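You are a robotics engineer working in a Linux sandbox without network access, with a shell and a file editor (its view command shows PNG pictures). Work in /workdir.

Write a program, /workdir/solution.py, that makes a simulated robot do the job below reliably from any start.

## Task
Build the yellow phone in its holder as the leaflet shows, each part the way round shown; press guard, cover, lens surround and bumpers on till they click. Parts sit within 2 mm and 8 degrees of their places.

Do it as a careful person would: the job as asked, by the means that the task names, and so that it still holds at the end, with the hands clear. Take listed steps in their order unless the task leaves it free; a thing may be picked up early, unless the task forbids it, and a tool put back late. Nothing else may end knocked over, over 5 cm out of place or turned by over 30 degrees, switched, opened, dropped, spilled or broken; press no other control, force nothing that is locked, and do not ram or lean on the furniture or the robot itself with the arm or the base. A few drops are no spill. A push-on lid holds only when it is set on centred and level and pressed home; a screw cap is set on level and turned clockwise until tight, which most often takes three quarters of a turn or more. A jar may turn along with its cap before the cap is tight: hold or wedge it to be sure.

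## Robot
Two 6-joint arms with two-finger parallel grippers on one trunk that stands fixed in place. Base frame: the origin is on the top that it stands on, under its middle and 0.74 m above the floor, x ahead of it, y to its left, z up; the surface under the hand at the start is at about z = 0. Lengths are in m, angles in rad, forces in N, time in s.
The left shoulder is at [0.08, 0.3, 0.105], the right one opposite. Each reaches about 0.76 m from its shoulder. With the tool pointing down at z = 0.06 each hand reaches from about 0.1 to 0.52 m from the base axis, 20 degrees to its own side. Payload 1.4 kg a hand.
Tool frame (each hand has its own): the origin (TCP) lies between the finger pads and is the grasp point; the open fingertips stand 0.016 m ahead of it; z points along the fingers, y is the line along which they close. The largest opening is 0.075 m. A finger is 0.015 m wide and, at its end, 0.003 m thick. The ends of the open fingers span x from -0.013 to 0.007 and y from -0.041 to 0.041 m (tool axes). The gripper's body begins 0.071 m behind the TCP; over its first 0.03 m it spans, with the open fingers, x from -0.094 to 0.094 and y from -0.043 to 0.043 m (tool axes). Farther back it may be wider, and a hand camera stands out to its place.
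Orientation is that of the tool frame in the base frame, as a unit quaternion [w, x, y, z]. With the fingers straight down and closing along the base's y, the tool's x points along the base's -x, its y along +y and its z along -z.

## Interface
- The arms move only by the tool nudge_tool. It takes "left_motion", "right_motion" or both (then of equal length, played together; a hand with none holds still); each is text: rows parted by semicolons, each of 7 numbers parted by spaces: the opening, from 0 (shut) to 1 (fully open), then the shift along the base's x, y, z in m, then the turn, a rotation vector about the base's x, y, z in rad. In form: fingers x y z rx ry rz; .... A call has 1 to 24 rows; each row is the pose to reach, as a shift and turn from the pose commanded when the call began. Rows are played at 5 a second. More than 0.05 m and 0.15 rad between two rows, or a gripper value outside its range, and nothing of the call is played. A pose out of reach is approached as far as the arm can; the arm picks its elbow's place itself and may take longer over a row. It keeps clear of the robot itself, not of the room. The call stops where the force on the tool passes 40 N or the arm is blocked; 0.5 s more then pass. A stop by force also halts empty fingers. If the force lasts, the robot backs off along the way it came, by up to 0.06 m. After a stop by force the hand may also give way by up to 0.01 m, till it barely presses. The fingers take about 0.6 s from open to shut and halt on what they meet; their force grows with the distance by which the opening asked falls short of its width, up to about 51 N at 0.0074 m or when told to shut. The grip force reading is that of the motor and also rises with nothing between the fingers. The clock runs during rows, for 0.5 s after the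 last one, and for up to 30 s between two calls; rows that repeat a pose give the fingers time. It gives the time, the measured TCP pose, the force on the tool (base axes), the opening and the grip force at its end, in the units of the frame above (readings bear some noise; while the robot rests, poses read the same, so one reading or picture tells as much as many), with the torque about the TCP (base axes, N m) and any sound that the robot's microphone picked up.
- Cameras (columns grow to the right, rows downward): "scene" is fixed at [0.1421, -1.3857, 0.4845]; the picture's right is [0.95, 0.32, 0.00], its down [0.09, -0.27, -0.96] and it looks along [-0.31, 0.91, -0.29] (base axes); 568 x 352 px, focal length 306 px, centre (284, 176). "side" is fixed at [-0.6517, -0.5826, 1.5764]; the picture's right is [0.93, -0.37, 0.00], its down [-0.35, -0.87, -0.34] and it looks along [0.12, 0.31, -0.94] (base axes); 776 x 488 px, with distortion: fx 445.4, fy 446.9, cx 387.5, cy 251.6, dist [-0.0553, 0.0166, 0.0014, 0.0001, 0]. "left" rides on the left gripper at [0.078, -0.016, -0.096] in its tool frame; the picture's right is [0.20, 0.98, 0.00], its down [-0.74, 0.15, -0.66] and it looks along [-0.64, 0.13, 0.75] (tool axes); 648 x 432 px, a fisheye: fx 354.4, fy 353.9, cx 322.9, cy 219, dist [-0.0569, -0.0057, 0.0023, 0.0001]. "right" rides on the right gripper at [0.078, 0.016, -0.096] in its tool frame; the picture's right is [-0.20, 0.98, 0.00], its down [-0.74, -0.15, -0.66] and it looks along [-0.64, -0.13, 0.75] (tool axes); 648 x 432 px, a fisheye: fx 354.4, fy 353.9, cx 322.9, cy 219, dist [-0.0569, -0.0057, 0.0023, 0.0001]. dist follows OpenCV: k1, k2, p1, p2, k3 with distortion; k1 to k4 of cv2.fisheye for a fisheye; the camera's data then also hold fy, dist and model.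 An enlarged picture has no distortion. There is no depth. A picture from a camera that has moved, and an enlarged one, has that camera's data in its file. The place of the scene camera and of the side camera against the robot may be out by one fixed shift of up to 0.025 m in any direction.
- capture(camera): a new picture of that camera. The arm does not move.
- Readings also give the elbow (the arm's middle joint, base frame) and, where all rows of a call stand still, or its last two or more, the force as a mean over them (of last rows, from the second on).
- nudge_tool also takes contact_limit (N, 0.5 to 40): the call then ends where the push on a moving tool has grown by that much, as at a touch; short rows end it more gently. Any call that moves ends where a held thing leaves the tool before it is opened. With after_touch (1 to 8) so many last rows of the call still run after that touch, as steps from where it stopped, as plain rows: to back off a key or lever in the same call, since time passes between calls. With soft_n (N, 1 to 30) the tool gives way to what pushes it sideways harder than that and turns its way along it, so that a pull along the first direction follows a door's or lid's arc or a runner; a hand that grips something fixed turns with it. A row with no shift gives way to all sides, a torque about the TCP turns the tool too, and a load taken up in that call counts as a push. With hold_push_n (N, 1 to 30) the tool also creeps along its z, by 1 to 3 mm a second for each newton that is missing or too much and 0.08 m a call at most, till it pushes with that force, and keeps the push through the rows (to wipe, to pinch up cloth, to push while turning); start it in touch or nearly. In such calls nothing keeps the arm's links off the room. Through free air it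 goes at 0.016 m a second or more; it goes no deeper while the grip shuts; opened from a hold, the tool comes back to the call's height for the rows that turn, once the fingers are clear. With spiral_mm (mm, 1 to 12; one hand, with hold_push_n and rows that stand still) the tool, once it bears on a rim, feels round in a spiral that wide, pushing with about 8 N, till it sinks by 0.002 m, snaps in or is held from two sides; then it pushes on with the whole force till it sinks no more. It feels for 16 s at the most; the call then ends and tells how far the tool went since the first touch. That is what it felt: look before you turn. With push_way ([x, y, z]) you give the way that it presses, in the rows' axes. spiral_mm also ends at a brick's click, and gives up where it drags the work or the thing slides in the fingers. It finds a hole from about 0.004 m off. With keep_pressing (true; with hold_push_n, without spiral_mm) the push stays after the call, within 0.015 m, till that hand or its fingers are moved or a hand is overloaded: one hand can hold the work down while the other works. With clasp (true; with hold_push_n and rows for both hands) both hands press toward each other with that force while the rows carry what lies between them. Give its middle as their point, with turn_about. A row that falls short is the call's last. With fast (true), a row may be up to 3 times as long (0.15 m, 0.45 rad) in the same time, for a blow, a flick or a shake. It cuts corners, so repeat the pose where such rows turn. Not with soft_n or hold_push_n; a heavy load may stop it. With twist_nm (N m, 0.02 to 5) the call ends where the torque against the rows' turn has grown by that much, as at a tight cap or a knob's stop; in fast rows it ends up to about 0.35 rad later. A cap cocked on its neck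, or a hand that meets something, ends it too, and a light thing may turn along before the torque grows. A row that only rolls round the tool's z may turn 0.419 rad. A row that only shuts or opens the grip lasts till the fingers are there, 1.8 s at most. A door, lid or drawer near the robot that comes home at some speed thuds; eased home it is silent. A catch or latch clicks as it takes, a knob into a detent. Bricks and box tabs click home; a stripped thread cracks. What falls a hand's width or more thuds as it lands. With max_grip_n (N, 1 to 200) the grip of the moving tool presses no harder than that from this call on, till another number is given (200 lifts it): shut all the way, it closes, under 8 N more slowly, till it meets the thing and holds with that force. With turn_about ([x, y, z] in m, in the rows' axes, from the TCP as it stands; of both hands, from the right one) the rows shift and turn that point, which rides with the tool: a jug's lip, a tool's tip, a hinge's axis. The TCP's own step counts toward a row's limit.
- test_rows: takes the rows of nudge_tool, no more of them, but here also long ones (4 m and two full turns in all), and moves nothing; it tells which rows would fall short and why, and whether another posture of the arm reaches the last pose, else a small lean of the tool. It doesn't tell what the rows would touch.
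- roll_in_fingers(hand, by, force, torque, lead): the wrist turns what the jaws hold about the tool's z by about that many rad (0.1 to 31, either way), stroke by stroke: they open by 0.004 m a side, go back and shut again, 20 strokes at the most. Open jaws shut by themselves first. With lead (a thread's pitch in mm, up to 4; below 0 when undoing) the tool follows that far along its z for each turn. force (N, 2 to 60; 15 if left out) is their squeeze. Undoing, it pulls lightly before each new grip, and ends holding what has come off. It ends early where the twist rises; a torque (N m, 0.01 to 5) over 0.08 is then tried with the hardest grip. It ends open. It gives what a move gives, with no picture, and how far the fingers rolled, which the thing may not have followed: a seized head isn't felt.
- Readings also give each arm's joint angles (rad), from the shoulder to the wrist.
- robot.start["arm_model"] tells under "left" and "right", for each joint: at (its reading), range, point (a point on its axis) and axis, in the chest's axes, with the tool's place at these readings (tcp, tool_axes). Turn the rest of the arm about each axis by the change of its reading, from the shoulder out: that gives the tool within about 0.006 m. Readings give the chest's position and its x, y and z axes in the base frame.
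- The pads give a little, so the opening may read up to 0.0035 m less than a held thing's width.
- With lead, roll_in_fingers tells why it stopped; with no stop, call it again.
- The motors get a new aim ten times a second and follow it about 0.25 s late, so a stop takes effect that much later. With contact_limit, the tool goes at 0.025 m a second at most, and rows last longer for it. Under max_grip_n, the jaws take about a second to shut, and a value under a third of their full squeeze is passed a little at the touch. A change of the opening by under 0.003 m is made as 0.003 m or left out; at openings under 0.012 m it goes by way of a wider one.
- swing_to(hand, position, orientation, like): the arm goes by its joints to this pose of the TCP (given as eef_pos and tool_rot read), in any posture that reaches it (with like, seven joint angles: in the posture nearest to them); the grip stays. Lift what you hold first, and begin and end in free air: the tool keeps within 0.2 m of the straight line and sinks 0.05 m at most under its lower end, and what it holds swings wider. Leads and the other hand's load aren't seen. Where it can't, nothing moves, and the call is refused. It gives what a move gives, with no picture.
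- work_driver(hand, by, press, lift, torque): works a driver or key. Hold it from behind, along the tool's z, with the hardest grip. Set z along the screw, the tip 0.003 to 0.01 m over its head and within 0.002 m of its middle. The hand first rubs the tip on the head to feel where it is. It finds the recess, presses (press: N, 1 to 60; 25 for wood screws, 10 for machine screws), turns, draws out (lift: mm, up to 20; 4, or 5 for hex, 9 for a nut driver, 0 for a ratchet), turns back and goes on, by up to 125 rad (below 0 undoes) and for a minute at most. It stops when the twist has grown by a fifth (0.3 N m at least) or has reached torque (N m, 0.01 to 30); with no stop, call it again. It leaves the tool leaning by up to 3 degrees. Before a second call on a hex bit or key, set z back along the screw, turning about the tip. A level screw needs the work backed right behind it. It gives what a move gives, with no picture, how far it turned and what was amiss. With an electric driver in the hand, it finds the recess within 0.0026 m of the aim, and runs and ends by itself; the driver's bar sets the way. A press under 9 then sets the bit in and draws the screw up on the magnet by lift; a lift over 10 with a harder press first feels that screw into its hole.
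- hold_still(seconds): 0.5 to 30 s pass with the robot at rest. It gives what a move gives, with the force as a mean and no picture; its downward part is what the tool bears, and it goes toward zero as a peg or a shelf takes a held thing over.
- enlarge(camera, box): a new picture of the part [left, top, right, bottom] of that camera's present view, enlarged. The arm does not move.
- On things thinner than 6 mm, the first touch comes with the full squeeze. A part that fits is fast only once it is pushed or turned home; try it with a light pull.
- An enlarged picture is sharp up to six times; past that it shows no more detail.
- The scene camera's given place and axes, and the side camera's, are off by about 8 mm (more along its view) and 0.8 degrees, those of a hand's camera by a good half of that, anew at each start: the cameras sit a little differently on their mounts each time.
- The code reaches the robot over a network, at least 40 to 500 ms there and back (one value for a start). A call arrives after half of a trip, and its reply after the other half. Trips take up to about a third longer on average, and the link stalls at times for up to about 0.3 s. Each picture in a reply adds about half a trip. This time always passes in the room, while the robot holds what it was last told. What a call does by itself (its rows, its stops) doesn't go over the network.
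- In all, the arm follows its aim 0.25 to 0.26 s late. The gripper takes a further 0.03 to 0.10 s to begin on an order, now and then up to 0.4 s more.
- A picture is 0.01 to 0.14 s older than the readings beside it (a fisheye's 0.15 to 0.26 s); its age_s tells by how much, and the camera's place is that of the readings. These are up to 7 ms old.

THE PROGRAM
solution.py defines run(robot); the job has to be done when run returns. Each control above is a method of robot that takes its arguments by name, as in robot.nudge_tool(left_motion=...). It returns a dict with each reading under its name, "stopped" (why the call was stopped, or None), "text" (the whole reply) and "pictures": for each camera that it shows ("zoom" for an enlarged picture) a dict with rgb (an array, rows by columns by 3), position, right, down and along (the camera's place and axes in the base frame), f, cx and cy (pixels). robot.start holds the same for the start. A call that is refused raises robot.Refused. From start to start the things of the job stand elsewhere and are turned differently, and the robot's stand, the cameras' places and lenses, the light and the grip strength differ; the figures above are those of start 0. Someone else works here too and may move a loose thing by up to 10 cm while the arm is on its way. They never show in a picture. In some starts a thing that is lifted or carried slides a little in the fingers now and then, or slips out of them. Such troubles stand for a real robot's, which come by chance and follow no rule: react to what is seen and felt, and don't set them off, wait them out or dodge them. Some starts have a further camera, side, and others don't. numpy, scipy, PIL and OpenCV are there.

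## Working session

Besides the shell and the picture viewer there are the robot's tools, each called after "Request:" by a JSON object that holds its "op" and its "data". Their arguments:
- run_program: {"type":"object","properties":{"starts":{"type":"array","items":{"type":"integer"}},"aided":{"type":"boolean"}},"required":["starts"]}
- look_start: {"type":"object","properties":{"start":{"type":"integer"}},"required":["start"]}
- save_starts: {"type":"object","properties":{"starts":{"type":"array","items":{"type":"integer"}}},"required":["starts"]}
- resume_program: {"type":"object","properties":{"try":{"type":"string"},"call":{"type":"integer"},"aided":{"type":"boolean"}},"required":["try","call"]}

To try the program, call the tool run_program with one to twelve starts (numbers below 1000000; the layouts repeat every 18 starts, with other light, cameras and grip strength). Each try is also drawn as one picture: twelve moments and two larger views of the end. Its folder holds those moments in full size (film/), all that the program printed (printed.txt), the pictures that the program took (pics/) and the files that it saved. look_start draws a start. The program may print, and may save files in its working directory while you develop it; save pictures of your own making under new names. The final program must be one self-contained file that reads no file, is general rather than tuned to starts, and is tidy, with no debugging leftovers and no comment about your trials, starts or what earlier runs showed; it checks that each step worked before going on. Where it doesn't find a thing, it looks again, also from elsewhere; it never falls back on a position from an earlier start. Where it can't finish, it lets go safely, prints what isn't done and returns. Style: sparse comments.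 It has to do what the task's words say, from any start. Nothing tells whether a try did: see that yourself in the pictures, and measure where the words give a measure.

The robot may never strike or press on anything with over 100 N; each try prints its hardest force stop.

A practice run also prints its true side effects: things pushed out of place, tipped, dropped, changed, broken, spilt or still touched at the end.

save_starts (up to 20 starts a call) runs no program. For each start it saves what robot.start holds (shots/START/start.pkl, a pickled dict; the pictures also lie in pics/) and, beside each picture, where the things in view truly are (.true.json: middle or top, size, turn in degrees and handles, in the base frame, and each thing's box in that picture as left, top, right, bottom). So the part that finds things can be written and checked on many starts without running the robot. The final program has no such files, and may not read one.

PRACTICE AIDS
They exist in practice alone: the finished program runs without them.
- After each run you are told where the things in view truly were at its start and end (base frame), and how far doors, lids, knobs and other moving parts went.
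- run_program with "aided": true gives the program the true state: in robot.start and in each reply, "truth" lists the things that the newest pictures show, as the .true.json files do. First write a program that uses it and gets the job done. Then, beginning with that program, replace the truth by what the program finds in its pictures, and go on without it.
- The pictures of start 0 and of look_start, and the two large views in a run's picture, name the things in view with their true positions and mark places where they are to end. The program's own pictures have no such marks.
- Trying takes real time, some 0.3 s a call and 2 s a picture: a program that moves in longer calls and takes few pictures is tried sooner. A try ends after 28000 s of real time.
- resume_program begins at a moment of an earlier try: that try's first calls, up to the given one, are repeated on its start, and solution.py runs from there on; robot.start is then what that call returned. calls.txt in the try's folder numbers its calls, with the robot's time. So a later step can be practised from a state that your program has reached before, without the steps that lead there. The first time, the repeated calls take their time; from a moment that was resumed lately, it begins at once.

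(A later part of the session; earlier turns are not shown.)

```bash
cd /workdir && cat src/i_sight.py
```

```text
# Per colour: log brightness against the mat's, log red / green, log blue / green; then their spreads.
TINTS = np.array([
    (-0.05, -0.72, 0.34, 0.35, 0.07, 0.05), (-0.85, -0.06, 0.05, 0.22, 0.07, 0.08), (-0.45, -0.07, 0.05, 0.2, 0.05, 0.05),
    (0.27, -0.05, 0.02, 0.25, 0.05, 0.045), (0.12, 0.04, -0.12, 0.35, 0.035, 0.035), (0.0, -0.03, 0.01, 0.17, 0.05, 0.045),
    (0.47, -0.02, -0.01, 0.18, 0.04, 0.04), (-0.28, 0.82, -0.03, 0.22, 0.15, 0.12), (-0.1, 0.52, -0.95, 0.25, 0.09, 0.24),
    (-0.2, 0.36, -0.68, 0.25, 0.08, 0.2), (-0.12, 0.19, -0.8, 0.25, 0.06, 0.16), (-0.52, -0.92, -0.42, 0.25, 0.17, 0.1),
    (-0.43, -0.48, 0.64, 0.25, 0.1, 0.1)])
BLUE_MAT = 0
ALL_COLOURS = range(len(TINTS))


def tint_density(tint, colour, side):
    """The log density of a colour; side faces are darker, and bluer above the mat."""
    mean, spread = TINTS[colour, :3], np.diag(TINTS[colour, 3:] ** 2)
    if side:
        bounce = np.array([-0.06, -0.19, 0.14])
        mean, spread = mean + bounce - 0.42 * X, 1.3 * spread + np.outer(bounce, bounce)
    root = np.linalg.cholesky(inv(spread)).T
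    far = cv2.transform(tint, np.c_[root, -root @ mean])
    return np.float32(np.log(np.linalg.det(root))) - 4.5 * np.log1p(cv2.transform(far * far, np.ones((1, 3)) / 6))


def measure_tint(view, balance):
    """Brightness and colour of each pixel, freed from the light; the mat in view updates the balance."""
    rgb = view.smooth(0.7)
    small = rgb[4::8, 4::8]
    r, g, b = np.moveaxis(small, -1, 0) + 1
    mat = (g > 1.6 * r) & (b > 1.12 * g) & (b < 1.7 * g) & (g > 40) & (b < 250)
    if mat.sum() > 300:
        balance.append(np.median(small[mat] / g[mat, None], 0))
    gains = ((0.455, 1, 1.43) / np.median(balance, 0)).astype(np.float32)
    r, g, b = np.moveaxis(small * gains, -1, 0) + 1
    table = (abs(r / g - 1.04) < 0.05) & (abs(b / g - 0.88) < 0.05)
    weight = (mat | table).astype(np.float32) + 1e-6
    light = np.log(g / np.where(table, 1.19, 1)).astype(np.float32)
    overall = (light * weight).sum() / weight.sum()
    near = [cv2.GaussianBlur(a, (0, 0), 7) for a in (weight * (light - overall), weight)]
    light = cv2.resize(overall + near[0] / (near[1] + 0.05), rgb.shape[1::-1])
    logs = np.log(rgb * gains * (120 / np.exp(light))[..., None] + 8) - np.float32(np.log(128))
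    return cv2.transform(logs, np.array([[1 / 3] * 3, [1, -1, 0], [0, -1, 1]]))


def fit_part(view, kind, T, doubt, reaches, others=(), prior=None):
    def edges(T):
        points, tangents, outward, rim, _ = kind.shape.visible_edges(T, view.eye, others)
        return points, tangents, outward, np.where(rim, 1, 0.5), lambda inner, _, outer: norm(
            (inner - outer) * np.sqrt(200 / (inner + outer + 20).mean(-1, keepdims=True)))

    return Fit(view, edges, T, doubt, reaches, prior)


def doubt_in(T, shifts, turns):
    """A covariance from spreads (mm, degrees) along the axes of T."""
    R = np.kron(np.eye(2), T[:3, :3])
    return R * np.r_[shifts, np.array(turns) * DEG] ** 2 @ R.T


def attitudes(kind, leaning):
    """The orientations to try for a part."""
    if leaning:
        k = np.arange(120) + 0.5
        tips = np.arccos(1 - k / 60)[:, None] * np.c_[np.cos(2.4 * k), np.sin(2.4 * k), 0 * k]
        spins = np.arange(0, 360 / (kind.symmetry or 360), 15) * DEG
        return (turn(tips)[:, None] @ turn(Z * spins[:, None])).reshape(-1, 3, 3)
    sides = [(0 * X, kind.symmetry or 360), (np.pi * X, kind.symmetry or 360)]
    if kind.chunky:
        sides += [(np.pi / 2 * axis, 1) for axis in (X, Y)[:1 + (kind.symmetry == 2)]]
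    step = 10 if kind.radius < 20 else 5
    return np.array([turn(Z * yaw * DEG) @ turn(tip) for tip, n in sides for yaw in np.arange(0, 360 / n, step)])


class Sight:
    """Looks for parts in a view, against what is known to be there already."""

    def __init__(self, view, arm, bench, without=()):
        self.view, self.arm, self.bench, self.without = view, arm, bench, without
        self.relief = bench.relief(*without)
        self.hand = arm.hand_solids(view.T @ inv(arm.mount(arm.errors)))
        self.known = np.zeros(view.rgb.shape[:2], np.uint16)
        for points, colours, alone in bench.scenery(without):
            self.mark(points, colours, alone)
        for points in arm.hand_hulls(view.T @ inv(arm.mount(arm.errors))):
            self.mark(points, ALL_COLOURS)
        tint = measure_tint(view, arm.balance)
        self.density = np.empty((2, len(TINTS), *self.known.shape), np.float16)
        for side, colour in np.ndindex(self.density.shape[:2]):
            self.density[side, colour] = tint_density(tint, colour, side)
        self.weigh()

    def mark(self, points, colours, alone=False):
        """Notes the colours that a known thing brings into the picture."""
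        points = points[unit(points - self.view.eye) @ self.view.T[:3, 2] > 0.1]
        if len(points) > 2:
            mask = np.zeros(self.known.shape, np.uint8)
            cv2.fillConvexPoly(mask, cv2.convexHull(self.view.project(points).astype(np.int32)), 1)
            mask = (mask if alone else cv2.dilate(mask, np.ones((7, 7), np.uint8))) > 0
            self.known[mask] = sum(1 << c for c in set(colours)) | self.known[mask] * (not alone)

    def weigh(self):
        ground = np.maximum(self.density[0, [BLUE_MAT, TABLE]].astype(np.float32).max(0), 0.5)
        for c in ALL_COLOURS:
            ground = np.where(self.known & (1 << c), np.maximum(ground, self.density[:, c].astype(np.float32).max(0)), ground)
        self.evidence = np.empty_like(self.density)
        for side, colour in np.ndindex(self.density.shape[:2]):
            self.evidence[side, colour] = np.clip((self.density[side, colour] - ground) / 3, -1, 1)
        self.evidence[:, :, self.known == sum(1 << c for c in ALL_COLOURS)] = 0
        # Metal that does not face up mirrors whatever is near.
        self.evidence[1, [SILVER, GOLD]] = np.maximum(self.evidence[0, [SILVER, GOLD]], -0.15)
        self.evidence[..., [0, -1], :] = self.evidence[..., [0, -1]] = 0

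    def agree(self, colours, up, uv, table=None):
        """The evidence for colours at pixels."""
        h, w = self.known.shape
        u, v = np.clip(uv[..., 0] + 0.5, 0, w - 1).astype(int), np.clip(uv[..., 1] + 0.5, 0, h - 1).astype(int)
        return (self.evidence if table is None else table).ravel()[(((up < 0.8) * len(TINTS) + colours) * h + v) * w + u]

    def clues(self, kind, middle, size):
        """Points whose surroundings show the colours of a part."""
        axes = [np.arange(-s / 2, s / 2, 1.5) for s in size]
        points = np.stack(np.meshgrid(*axes, [0], indexing='ij'), -1)[:, :, 0] + (*middle[:2], MAT_TOP + 4)
        best = self.evidence[:, kind.colours].astype(np.float32).max((0, 1))
        found = np.maximum(sample(cv2.blur(best, (3, 3)), self.view.project(points)), 0) * self.view.sees(points)
        mean = cv2.GaussianBlur(found.astype(np.float32), (0, 0), kind.radius / 3.3)
        peak = (mean == cv2.dilate(mean, np.ones((int(kind.radius) // 2 * 2 + 1,) * 2))) & (mean > 0.12)
        alone = mean - cv2.GaussianBlur(mean, (0, 0), kind.radius / 1.2)
        peak &= (alone > 0.05) & self.arm.ahead(points) & (abs(points[..., 1]) < 400)
        return points[peak][np.argsort(-alone[peak])]

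    def rests(self, kind, point, R):
        """The poses on the ray through a point in which a part, turned by R, rests on something."""
        under = -((kind.hull - kind.middle) @ R[2]).min()
        levels = np.arange(32, -1, -0.25)
        ray = (point - self.view.eye) / (point - self.view.eye)[2]
        ground = self.relief.at(point + ray * (levels + under - point[2])[:, None])
        levels = set(ground[abs(ground - levels) < 0.2])
        if MAT_TOP in levels and not kind.chunky and R[2, 2] > 0.99:
            levels.add(STAND)
        if np.float32(PARTITION) in levels:
            levels.add(FLOOR)
        return [pose(point + ray * (z + under - point[2]) - R @ kind.middle, R) for z in levels]

    def colour_scores(self, kind, faces, R, point, steps, offsets=0):
        """How much of the picture a part explains, for each step from the point and each orientation."""
        normals = faces[:, 3:6] @ np.swapaxes(R, 1, 2)
        weight = faces[:, 6] * np.maximum(normals @ unit(self.view.eye - point), 0)
        shown = np.argsort(-weight, 1)[:, :len(faces) * 6 // 10]
        uv = self.view.project((faces[shown, :3] - kind.middle) @ np.swapaxes(R, 1, 2) + point + offsets)
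        weight, up = np.take_along_axis(weight, shown, 1), np.take_along_axis(normals[..., 2], shown, 1)
        shifts = self.view.project(point + steps) - self.view.project(point)
        return np.array([(weight * self.agree(faces[shown, 7].astype(int), up, uv + s)).sum(1) for s in shifts])

    def lattice(self, n, spread):
        return np.stack(np.mgrid[-n:n + 1, -n:n + 1], -1).reshape(-1, 2) * spread / n @ self.view.T[:3, :2].T

    def guesses(self, kind, point, spread, R, axes, most):
        """The distinct poses near a point that fit the colours best, refined by turns about the axes."""
        steps = self.lattice(4 if len(R) < 400 else 3, spread)
        scores = self.colour_scores(kind, kind.sparse, R, point, steps)
        least = max(0.6 * scores.max(), 0.03 * np.prod(kind.size[:2]))
        while scores.max() > least and (most := most - 1) >= 0:
            k, m = np.unravel_index(scores.argmax(), scores.shape)
            scores[:, (R * R[m]).sum((1, 2)) > 2.6] = 0
            middle, best = point + steps[k], R[m]
            for size in (1, 0.6, 0.35):
                turns = turn(np.vstack([0 * Z, axes, -axes]) * size * 9 * DEG / max(kind.radius / 15, 1)) @ best
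                fine = self.lattice(1, size * spread / 6)
                near = self.colour_scores(kind, kind.shape.faces, turns, middle, fine)
                k, m = np.unravel_index(near.argmax(), near.shape)
                middle, best = middle + fine[k], turns[m]
            yield middle, best

    def judge(self, kind, T, doubt, reaches, prior=None):
        """A part fitted to the edges, with how much of the picture it explains and how well."""
        others = self.hand + self.bench.solids(T[:3, 3], 25 + kind.radius, *self.without)
        fit = fit_part(self.view, kind, T, doubt, reaches, others, prior)
        part = Part(kind, fit.T)
        part.covariance = fit.covariance
        points, area, colours, up = kind.shape.visible_faces(fit.T, self.view.eye, others)
        uv = self.view.project(points)
        area = area * self.view.inside(uv)
        colour = area @ self.agree(colours, up, uv)
        part.share, part.support = colour / (area.sum() + 0.2 * np.prod(kind.size[:2])), fit.support
        own = np.max([self.agree(c, up, uv, self.density) for c in kind.colours], 0)
        misplaced = (area * (up > 0.8)) @ np.minimum(own - self.agree(colours, up, uv, self.density), 2)
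        part.worth = colour - 0.8 * misplaced + 2.5 * fit.count * kind.step * (2 * fit.support - 0.6)
        if not part.flat and np.ptp(self.relief.at(apply(fit.T, 1.2 * kind.hull))) < 1:
            part.worth -= 0.3 * abs(part.worth)  # Nothing is known there that it could lean on.
        return part

    def facing(self, part):
        return unit(self.view.eye - part.middle) @ part.T[:3, 2]

    def closed_end_shows(self, bumper):
        """The closed end of a bumper is of one even colour; the other has the hole."""
        T = self.laid(BUMPER, bumper.T if self.facing(bumper) > 0 else BUMPER.twins(bumper.T)[0]).T
        angles = np.arange(0, 360, 15)[:, None] * DEG
        rings = np.hstack([np.cos(angles), np.sin(angles), 0 * angles]) * np.array([1, 1.9, 2.8])[:, None, None]
        red = sample(self.view.smooth(0.7), self.view.project(apply(T, rings + BUMPER.size[2] * Z)))[..., 0]
        trace('  even %.2f facing %.2f' % (np.percentile(red, 12) / np.percentile(red, 85), self.facing(bumper)))  #DBG
        return np.percentile(red, 12) > 0.76 * np.percentile(red, 85)

    def laid(self, kind, T):
        doubt = doubt_in(pose(), (1.5, 1.5, 0.2), (0.2, 0.2, 5))
        return self.judge(kind, T, doubt, kind.step * np.array([2, 1.2, 0.7, 0.4]))

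    def lying(self, kind, point, spread, most=3):
        """The best fits of a part that lies flat near a point."""
        return [self.laid(kind, T) for middle, R in self.guesses(kind, point, spread, attitudes(kind, False), Z[None], most)
                for T in self.rests(kind, middle, R)]

    def follow(self, part, spread, doubt, axis=Z):
        """A part found again near its pose; it may have turned a little about the axis."""
        kind = part.kind
        turns = turn(axis * np.arange(-2, 3)[:, None] * 8 * DEG / max(kind.radius / 15, 1)) @ part.T[:3, :3]
        starts = [part.T] + [pose(middle - R @ kind.middle, R)
                             for middle, R in self.guesses(kind, part.middle, spread, turns, axis[None], 1)]
        reaches = kind.step * np.array([2, 1.2, 0.7, 0.4])
        return by_worth(self.judge(kind, T, doubt, reaches, part.T) for T in starts)[0]

    def propped(self, kind, T):
        """A free fit, moved along the line of sight till the part touches what is under it."""
        T = self.judge(kind, T, doubt_in(pose(), (2, 2, 2), (10, 10, 10)), kind.step * np.array([2.5, 1.6, 1])).T
        ray = unit(apply(T, kind.middle) - self.view.eye)
        poses = shifted(T, np.arange(-25, 25, 0.25)[:, None] * ray)
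        T = poses[np.argmax(self.relief.lift(poses, kind.shape.faces[:, :3]) > 0.4)]
        return self.judge(kind, T, doubt_in(pose(), (1, 1, 0.3), (5, 5, 5)), (1, 0.7, 0.4))

    def leaning(self, kind, point, most):
        """Fits of a part that stands on the table near a point and leans on the mat's edge."""
        edge = max(MAT.planes()[:-2], key=lambda plane: plane @ np.r_[point, 1])
        out, away = edge[:3], edge @ np.r_[point, 1]
        if not (kind.chunky and -15 < away < 25):
            return []
        R = attitudes(kind, True)
        body = (kind.shape.edges[::2, :3] - kind.middle) @ np.swapaxes(R, 1, 2)
        across, low = body @ out, body[..., 2].min(1, keepdims=True)
        offsets = -np.where(body[..., 2] < low + MAT_TOP, across, 0).min(1, keepdims=True) * out - (low + MAT_TOP) * Z
        stable = np.where(body[..., 2] < low + 1, across, -9).max(1) > 1
        R, offsets = R[stable], offsets[stable]
        start = np.r_[(point - away * out)[:2], MAT_TOP]
        steps = np.arange(-12, 12.1, 1.2)[:, None] * np.cross(Z, out)
        scores = self.colour_scores(kind, kind.sparse, R, start, steps, offsets[:, None])
        starts = pose(start + steps[scores.argmax(0)] + offsets - R @ kind.middle, R)[np.argsort(-scores.max(0))]
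        doubt = doubt_in(pose(), (1.5, 1.5, 0.5), (8, 8, 8))
        return by_worth(self.judge(kind, T, doubt, kind.step * np.array([3, 2, 1.2, 0.7, 0.4]))
                        for T in starts[:most * (scores.max() > 0.04 * np.prod(kind.size[:2]))])

    def with_twins(self, parts):
        parts = by_worth(parts)
        return by_worth(parts + [self.laid(part.kind, T) for part in parts[:2] for T in part.kind.twins(part.T)])

    def examine(self, kinds, last):
        """Fits of these kinds of part where one was last, best first; leaning ones too if none lies clearly flat."""
        point, spread = last.middle, 4 + last.kind.radius / 8
        found = [self.laid(last.kind, place) for place in last.kind.places if norm(place[:3, 3] - point) < 20]
        found = self.with_twins(found + [part for kind in kinds for part in self.lying(kind, point, spread, 5)])
        if not found or found[0].support < 0.8:
            found += [part for part in sift(self, [last.kind], point, (50, 50)) if part.sure]
            found = by_worth(found)
        if not found or found[0].support < 0.8:
            starts = [(part.kind, part.T) for part in found[:2]] + [
                (last.kind, shifted(last.T, step)) for step in self.lattice(1, 3)] + [
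                (kind, pose(middle - R @ kind.middle, R)) for kind in kinds if kind.chunky
                for middle, R in self.guesses(kind, point, spread, attitudes(kind, True), np.eye(3), 10)]
            found += [self.propped(*start) for start in starts]
            found += [part for kind in kinds for part in self.leaning(kind, point, 40)[:3]]
        return [part for part in self.with_twins(found)
                if not any(known.kind is part.kind and overlap(part, known) for known in self.bench.parts)]


def agreed(sights, parts):
    """The fits that all the sights together bear out best, each as the last sight shows it."""
    for part in parts:
        doubt = doubt_in(pose(), (1.5, 1.5, 0.2), (0.2, 0.2, 4)) if part.flat else doubt_in(pose(), (1.5, 1.5, 0.7), [4] * 3)
        fits = [part]
        for sight in sights:
            fits.append(sight.judge(part.kind, fits[-1].T, doubt, part.kind.step * np.array([3, 2, 1.2, 0.7, 0.4])))
            if not part.flat:
                doubt = fits[-1].covariance + doubt_in(pose(), (0.7, 0.7, 0.5), [1] * 3)
        fits[-1].worth = np.mean([fit.worth for fit in fits[1:]])
        fits[-1].support = np.mean([fit.support for fit in fits[1:]])
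        yield fits[-1]


def plain(part, sights):
    """Whether the sights leave no doubt how the part lies."""
    usual = part.T[2, 2] > 0.5 or len(sights) > 1
    return part.flat and part.sure and part.support > (0.65 if usual else 0.8) and (
        part.kind is not BUMPER or max(abs(sight.facing(part)) for sight in sights) > 0.35)


def by_worth(parts):
    """The parts, best first; one that lies in an unusual way has to be clearly better."""
    return sorted(parts, key=lambda part: -part.worth * (0.85 if not part.flat else 1 if part.T[2, 2] > 0.9 else 0.93))


def find_leaflet(views):
    """The pose of the leaflet's foot, where the paper begins behind the mat, or None."""
    steps, count = 0, 0
    for view in views:
        colours, points, seen = view.from_above((225, 0, LEAFLET_FOOT), (110, 640), 1.0)
        light = np.log(colours[..., 0] + 10)
        seen = seen[4:] & seen[:-4] & (norm(points[4:] - view.eye) < 400)
        steps += np.clip(light[4:] - light[:-4], -0.1, 0.3) * (colours[:-4, :, 2] < 1.15 * colours[:-4, :, 0]) * seen
        count += seen
    steps = (steps - 0.1 * count) / np.maximum(count, 1)
    best = 20, None
    for slope in np.arange(-0.1, 0.1, 0.004):
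        rows = np.arange(len(steps))[:, None] + (slope * points[0, :, 1]).round().astype(int)
        sums = np.take_along_axis(steps, np.clip(rows, 0, len(steps) - 1), 0).cumsum(1)
        score = sums[:, 420:] - sums[:, :-420]
        score[np.argmax(score.max(1) > 0.6 * score.max()) + 3:] = 0
        i, j = np.unravel_index(score.argmax(), score.shape)
        if score[i, j] > best[0]:
            foot = pose((points[i + 2, 0, 0], 0, 0), turn(-Z * slope))
            best = score[i, j], foot @ pose(Y * points[0, j + 210, 1])
    return best[1]


def overlap(a, b):
    """Whether two found parts claim the same room."""
    def inside(p, q):
        return (abs(apply(inv(p.T), q.middle) - p.kind.middle) < p.kind.middle + p.kind.size * (0.5, 0.5, 0) + 4).all()
    return inside(a, b) or inside(b, a)


def sift(sight, kinds, middle, size, leaning=False):
    """All fits of these kinds of part that a view suggests."""
    found = []
    for kind in kinds:
        for point in sight.clues(kind, middle, size)[:6 if kind.radius < 15 else 2]:
            found += sight.lying(kind, point, 3 + kind.radius / 4)
            if leaning:
                found += sight.leaning(kind, point, 20)[:1]
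    return [part for part in found if part.share > 0.1 and part.support > 0.25]
```

```bash
cd /workdir && cat src/j_plan.py
```

```text
TILTS = np.array([0, 8, -8, 16, -16, 24, -24, 30, -32, 34, -39, -45]) * DEG
EASY = 9.0


class Move:
    """A way to take a part to a goal. The hold is the part's pose in the tool's axes."""

    def __init__(self, arm, part, hold, width, opening, goal, cost):
        self.arm, self.part, self.hold, self.goal, self.cost = arm, part, hold, goal, cost
        self.width, self.opening, self.final = width, opening, False

    @property
    def outline(self):
        return apply(self.hold, self.part.kind.hull)

    def drop(self, relief):
        """How far over the goal the part must be let go for the fingers to have room."""
        return max(relief.lift(self.goal @ inv(self.hold), hand_points(self.width, self.width + 2.5, 0.3)), 0)

    def clear(self, relief):
        """The height over the goal at which neither part nor hand would touch, were they somewhat off."""
        points = np.vstack([apply(self.hold, self.part.kind.shape.edges[:, :3]), hand_points(self.width, self.width, 0)])
        return relief.lift(shifted(self.goal @ inv(self.hold), 3 * np.array([X, Y, -X, -Y])), points).max()


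def closing_ways(part):
    """The lines along which the fingers can close on a part, with its width along each."""
    R, size = part.T[:3, :3], part.kind.size
    if part.kind.symmetry:
        return [(s * R[:, i], size[i]) for i in (0, 1) for s in (1, -1) if abs(R[2, i]) < 0.65 and size[i] < 66]
    if abs(R[2, 2]) > 0.97:
        return [(R @ turn(Z * a) @ X, size[0]) for a in np.arange(0, 360, 15) * DEG]
    return [(s * unit(np.cross(Z, R[:, 2])), size[0]) for s in (1, -1)]


def pad_area(part, tools):
    """The area in which a pad meets the part, and its middle's distance from the part's."""
    pad = np.stack(np.meshgrid(np.linspace(-5, 5, 11), 0, -np.arange(0.1, 9, 0.2)), -1).reshape(-1, 3)
    half = np.r_[part.kind.body.half, part.kind.body.z[1] / 2]
    holds = inv(part.T @ pose(half[2] * Z)) @ tools
    points = pad @ np.swapaxes(holds[:, :3, :3], 1, 2) + holds[:, None, :3, 3]
    on = (abs(points) < half).all(-1)
    if not part.kind.symmetry:
        on &= norm(points[..., :2]) < 1.5
    # The very end of a pad holds poorly.
    on = on * np.clip(-pad[:, 2] - 0.5, 0.1, 1)
    count = on.sum(1)
    return count * (0.2 if part.kind.symmetry else 0.5), norm(
        (points * on[..., None]).sum(1) / np.maximum(count, 1)[:, None] * (1, 1, 0.3))


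def grasp_families(part, relief):
    """For each closing line and tilt, the tool poses that hold the part and touch nothing else."""
    kind = part.kind
    body = apply(part.T, kind.body.hull())
    middle, height = body.mean(0), kind.body.z[1]
    for way, width in closing_ways(part):
        down = unit(way[2] * way - Z)
        side = np.cross(way, down)
        top, span = ((middle - body) @ down).max(), ((body - middle) @ side).max()
        openings = np.minimum(width + np.array([10, 6, 3.5]), OPEN)
        rooms = [hand_points(width, opening, margin) for opening, margin in zip(openings, (1.5, 1, 0.3))]
        for tilt in TILTS:
            depths = [d - 5.6 * abs(np.sin(tilt)) for d in (0.75, 1.4, 1.9, 2.4, 3.0, 3.8, 4.6, 5.6, 6.8, 8, 10)
                      if d < 2 * top + 1.5 + 3 * abs(tilt)]
            offsets = (0, 15, -15, 30, -30) if span > 50 else np.array([0, 2, -2, 4, -4, 6.5, -6.5]) + 4 * tilt
            spots = np.array([middle + side * u + down * (d - top) for u in offsets for d in depths])
            tools = pose(spots, turn(way * tilt) @ np.c_[side, way, down])
            area, lever = pad_area(part, tools)
            free = np.array([relief.lift(tools, room) < -min(0.6, height / 5) for room in rooms])
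            choice = free.argmax(0)
            cost = 25 / (area + 1) + 1.2 * lever / (span + 3) + 4 * tilt ** 2 + np.array([0, 0.5, 2])[choice]
            good = free.any(0) & (area > (8 if height > 2 else 1))
            if good.any():
                yield tools[good], width, openings[choice[good]], cost[good]


def reach_cost(arm, tools):
    margin = np.minimum(arm.ease(tools), arm.joints_for(shifted(tools, 30 * Z))[1] + 0.02)
    return np.where(margin > 0.02, np.interp(margin, (0.02, 0.05, 0.25), (4, 1, 0)), np.inf)


def transfers(arms, part, goals, extra, relief, slack):
    """The best move to each goal that can be reached, cheapest first. Drops over slack count against it."""
    families = list(grasp_families(part, relief))
    if not families or not len(goals):
        return []
    carries = goals @ inv(part.T)
    firsts = np.array([family[0][0] for family in families])
    lasts = carries @ firsts[:, None]
    reach = np.full((len(arms),) + lasts.shape[:2], np.inf)
    for cost, arm in zip(reach, arms):
        first = reach_cost(arm, firsts)
        rows, columns = np.nonzero(np.isfinite(first)[:, None] & (lasts[..., 2, 2] < -0.68))
        if len(rows):
            cost[rows, columns] = first[rows] + reach_cost(arm, lasts[rows, columns])
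    bounds = reach.min(0) + np.array([family[3].min() for family in families])[:, None] + extra
    moves = {}
    for i, k in zip(*np.unravel_index(np.argsort(bounds, None)[:400], bounds.shape)):
        if bounds[i, k] < (moves[k].cost if k in moves else np.inf):
            tools, width, openings, costs = families[i]
            drop = np.maximum(relief.lift(carries[k] @ tools, hand_points(width, width + 2.5, 0.3)), 0)
            total = bounds[i, k] - costs.min() + costs + 0.1 * drop + 0.8 * np.maximum(drop - slack, 0)
            j = total.argmin()
            if drop[j] < slack + 7 and (k not in moves or total[j] < moves[k].cost):
                moves[k] = Move(arms[reach[:, i, k].argmin()], part, inv(tools[j]) @ part.T, width, openings[j],
                                goals[k], total[j])
    return sorted(moves.values(), key=lambda move: move.cost)


def free_spots(arms, kind, relief):
    """Roomy points of the mat: one handy for each arm and one for both."""
    points = np.stack(np.mgrid[-170:190:2, -270:270:2, :1], -1)[:, :, 0] + MAT_TOP * Z
    room = 2 * cv2.distanceTransform((relief.at(points) == MAT_TOP).astype(np.uint8), cv2.DIST_L2, 5)
    room -= min(kind.radius, 45)
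    awkward = [abs(norm(points - arm.shoulder) - 330) + 0.3 * norm(points) for arm in arms]
    costs = [cost + 4 * np.maximum(30 - room, 0) + 1000 * (room < 8) for cost in awkward + [np.max(awkward, 0)]]
    return np.unique([points.reshape(-1, 3)[cost.argmin()] for cost in costs], axis=0)


def resting_poses(part, up, spots, leans):
    """Poses on the mat in which the part's own direction `up` is on top, or nearly so."""
    now = part.T[2, :3]
    for lean in leans:
        top = turn(unit(np.cross(up, now)) * min(lean, np.arccos(np.clip(up @ now, -1, 1)))) @ up
        R = Rotation.align_vectors([Z], [top])[0].as_matrix()
        R = turn(Z * np.arange(0, 360, 30)[:, None] * DEG) @ R
        for spot in spots:
            centres = spot - (part.kind.hull - part.kind.middle).dot(top).min() * Z
            for T in pose(centres - R @ part.kind.middle, R):
                yield T, lean


def sides_of(part):
    """The directions of the part that can be on top when it rests, from upright to upside down."""
    now = part.T[2, :3]
    across = [X, -X, Y, -Y] if part.kind.symmetry or abs(now[2]) > 0.97 else [unit(now * (1, 1, 0))]
    return [[Z], across if part.kind.chunky else [], [-Z]]


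class Planner:
    """Chooses the next move for a part: to its place, or first onto the mat to turn it or take it anew."""

    def __init__(self, arms, bench, part, place):
        self.arms, self.place, self.relief = arms, place, bench.relief(part)
        self.spots = free_spots(arms, part.kind, self.relief)

    def staging(self, part, ups, leans):
        options = [option for up in ups if up @ part.T[2, :3] > -0.3
                   for option in resting_poses(part, up, self.spots, leans)]
        goals = np.array([T for T, _ in options]).reshape(-1, 4, 4)
        yaws = np.arctan2(goals[:, 1, 0], goals[:, 0, 0]) * (part.kind.symmetry or 0)
        tall = goals[:, 2, :3].dot(part.kind.size * (1, 1, 0)) ** 2 / part.kind.radius ** 2
        extra = np.array([4 * lean for _, lean in options]) + tall - (goals[:, 2, 2] > 0.9) * (np.cos(yaws) - 1) / 2
        clear = np.all([self.relief.lift(shifted(goals, 4 * way), part.kind.shape.faces[:, :3]) < 0.5
                        for way in (X, Y, -X, -Y)], 0)
        return transfers(self.arms, part, goals[clear], extra[clear], self.relief, 0)

    def progress(self, part):
        """The moves that bring a part to its place or nearer to upright."""
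        rank = np.digitize(-part.T[2, 2], (-0.7, 0.7))
        if tilt_of(part.T) > 6 * DEG:
            for ups in sides_of(part)[:rank + (not part.flat)]:
                moves = [move for move in self.staging(part, ups, (0, 6 * DEG, 13 * DEG)) if move.cost < 2 * EASY]
                if moves:
                    return moves
            return []
        moves = transfers(self.arms, part, part.kind.alike(self.place), 0, self.relief, part.kind.mouth - 1)
        for move in moves:
            move.final = True
        return moves

    def plan(self, part):
        moves = self.progress(part)
        if moves and moves[0].final and moves[0].cost < EASY:
            return moves[0]
        options = [move for move in moves if not move.final][:8]
        if not options:
            sides = sum(sides_of(part), [])
            options = self.staging(part, [max(sides, key=lambda up: up @ part.T[2, :3])], (0,))[:12]
        limit = moves[0].cost - 2 if moves and moves[0].final else 1.5 * EASY
        for move in options:
            up = max(sum(sides_of(Part(part.kind, move.goal)), []), key=lambda up: up @ move.goal[2, :3])
            level = Rotation.align_vectors([Z], [move.goal[:3, :3] @ up])[0].as_matrix()
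            rest = Part(part.kind, pose(move.goal[:3, 3], level @ move.goal[:3, :3]))
            rest.T[2, 3] += MAT_TOP - rest.bottom
            if any(onward.cost < limit for onward in self.progress(rest)):
                return move
        return next(iter(moves + options), None)

    def shoves(self, part, stroke=45):
        """Ways to push a part that cannot be taken to where it can, best first: an arm and the tool's two poses."""
        found = []
        for way in turn(Z * np.arange(0, 360, 22.5)[:, None] * DEG) @ X:
            lifts = self.relief.lift(shifted(part.T, np.arange(3, stroke + 9, 3)[:, None] * way), part.kind.shape.faces[:, :3])
            if lifts.max() < 0.7:
                end = Part(part.kind, shifted(part.T, stroke * way + lifts[-1] * Z))
                onward = self.plan(end)
                cost = onward.cost if onward else 40 - min(norm(end.middle - arm.shoulder) for arm in self.arms) / 10
                found += [(cost - lifts[-1] + 8 * (1 + tools[0, 2, 2]), tools) for tools in strokes(part, way, stroke, self.relief)]
        options = []
        for arm in self.arms if found else []:
            q, margins = arm.joints_for(np.array([tools for _, tools in found]))
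            options += [(cost - min(room, 20) / 3, arm, tools) for (cost, tools), room, margin
                        in zip(found, arm.chain.room(q).min(1), margins.min(1)) if margin > 0.05 and room > -60]
        return [option[1:] for option in sorted(options, key=lambda option: option[0])]


def strokes(part, way, length, relief):
    """First and last poses in which the outer face of the shut fingers pushes a part along the ground."""
    hull, side, hand = apply(part.T, part.kind.hull), np.cross(way, Z), hand_points(0, 0, 1)
    tip, height = hand[:, 2] > -9, min(np.ptp(hull[:, 2]), 5)
    for sign, tilt, lean in product((1, -1), TILTS, np.array([0, 15, 30, 45]) * DEG):
        R = turn(side * lean) @ turn(way * sign * tilt) @ np.c_[-sign * side, sign * way, -Z]
        points = hand[tip] @ R.T
        points = points[points[:, 2] < points[:, 2].min() + height]
        spot = way * ((hull @ way).min() - 3 - (points @ way).max()) + side * ((part.middle - points.mean(0)) @ side)
        tools = pose(spot + np.arange(-4, length + 4, 4)[:, None] * way, R)
        level = relief.lift(tools, hand[tip]).max()
        if relief.lift(tools, hand[~tip]).max() < level - 3 and level + points[:, 2].min() < hull[:, 2].max() - height / 2:
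            yield shifted(tools[[1, -1]], (level - 1) * Z)


def pressing_pose(arm, part, relief, beside):
    """The cost, tool pose and opening with which the fingertips bear on the part's top and on nothing beside it."""
    # The surround is a ring: a fingertip goes aslant across each of its long sides.
    opening = 21.0 * (part.kind is SURROUND)
    way = part.middle - arm.shoulder
    leans = np.arange(-4, 5)[:, None] * 8 * DEG
    if opening:
        R = (turn(Z * np.array([48, 132, 228, 312])[:, None] * DEG) @ DOWN @ turn(leans * Y)[:, None]).reshape(-1, 3, 3)
    else:
        rolls = turn(Z * np.arange(0, 360, 15)[:, None] * DEG) @ DOWN
        R = (turn(leans * unit(np.cross(Z, way)))[:, None] @ rolls).reshape(-1, 3, 3)
    R = R[np.isfinite(reach_cost(arm, pose(part.middle, R)))]
    if not len(R):
        return np.inf, None, opening
    shifts = np.stack(np.mgrid[-2:3, -2:3, :1], -1).reshape(-1, 3) * 1.2 * (not opening)
    # A leaning fingertip touches with its lowest corner, which is to come down near the middle.
    low = R[:, :, 0] * np.clip(-R[:, 2, :1] * 30, -5, 5)
    tools = pose(part.middle + shifts[:, None] - low, R).reshape(-1, 4, 4)
    tools = shifted(tools, relief.lift(tools, hand_points(opening - 0.6, opening, 0))[:, None] * Z)
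    room = np.array([beside.lift(tools, hand_points(opening - 0.6, opening, margin)) < -0.3 for margin in (0.3, 1, 2, 3)])
    cost = (reach_cost(arm, tools) + 6 * (1 + tools[:, 2, 2]) ** 0.5 + 0.4 * np.repeat(norm(shifts), len(R))
            + np.where(arm.parked, 1.3, 0.4 * norm(gap(tools, arm.tool)[:, 3:])) - room.sum(0) - 5 * room[0])
    return cost.min(), tools[cost.argmin()], opening
```

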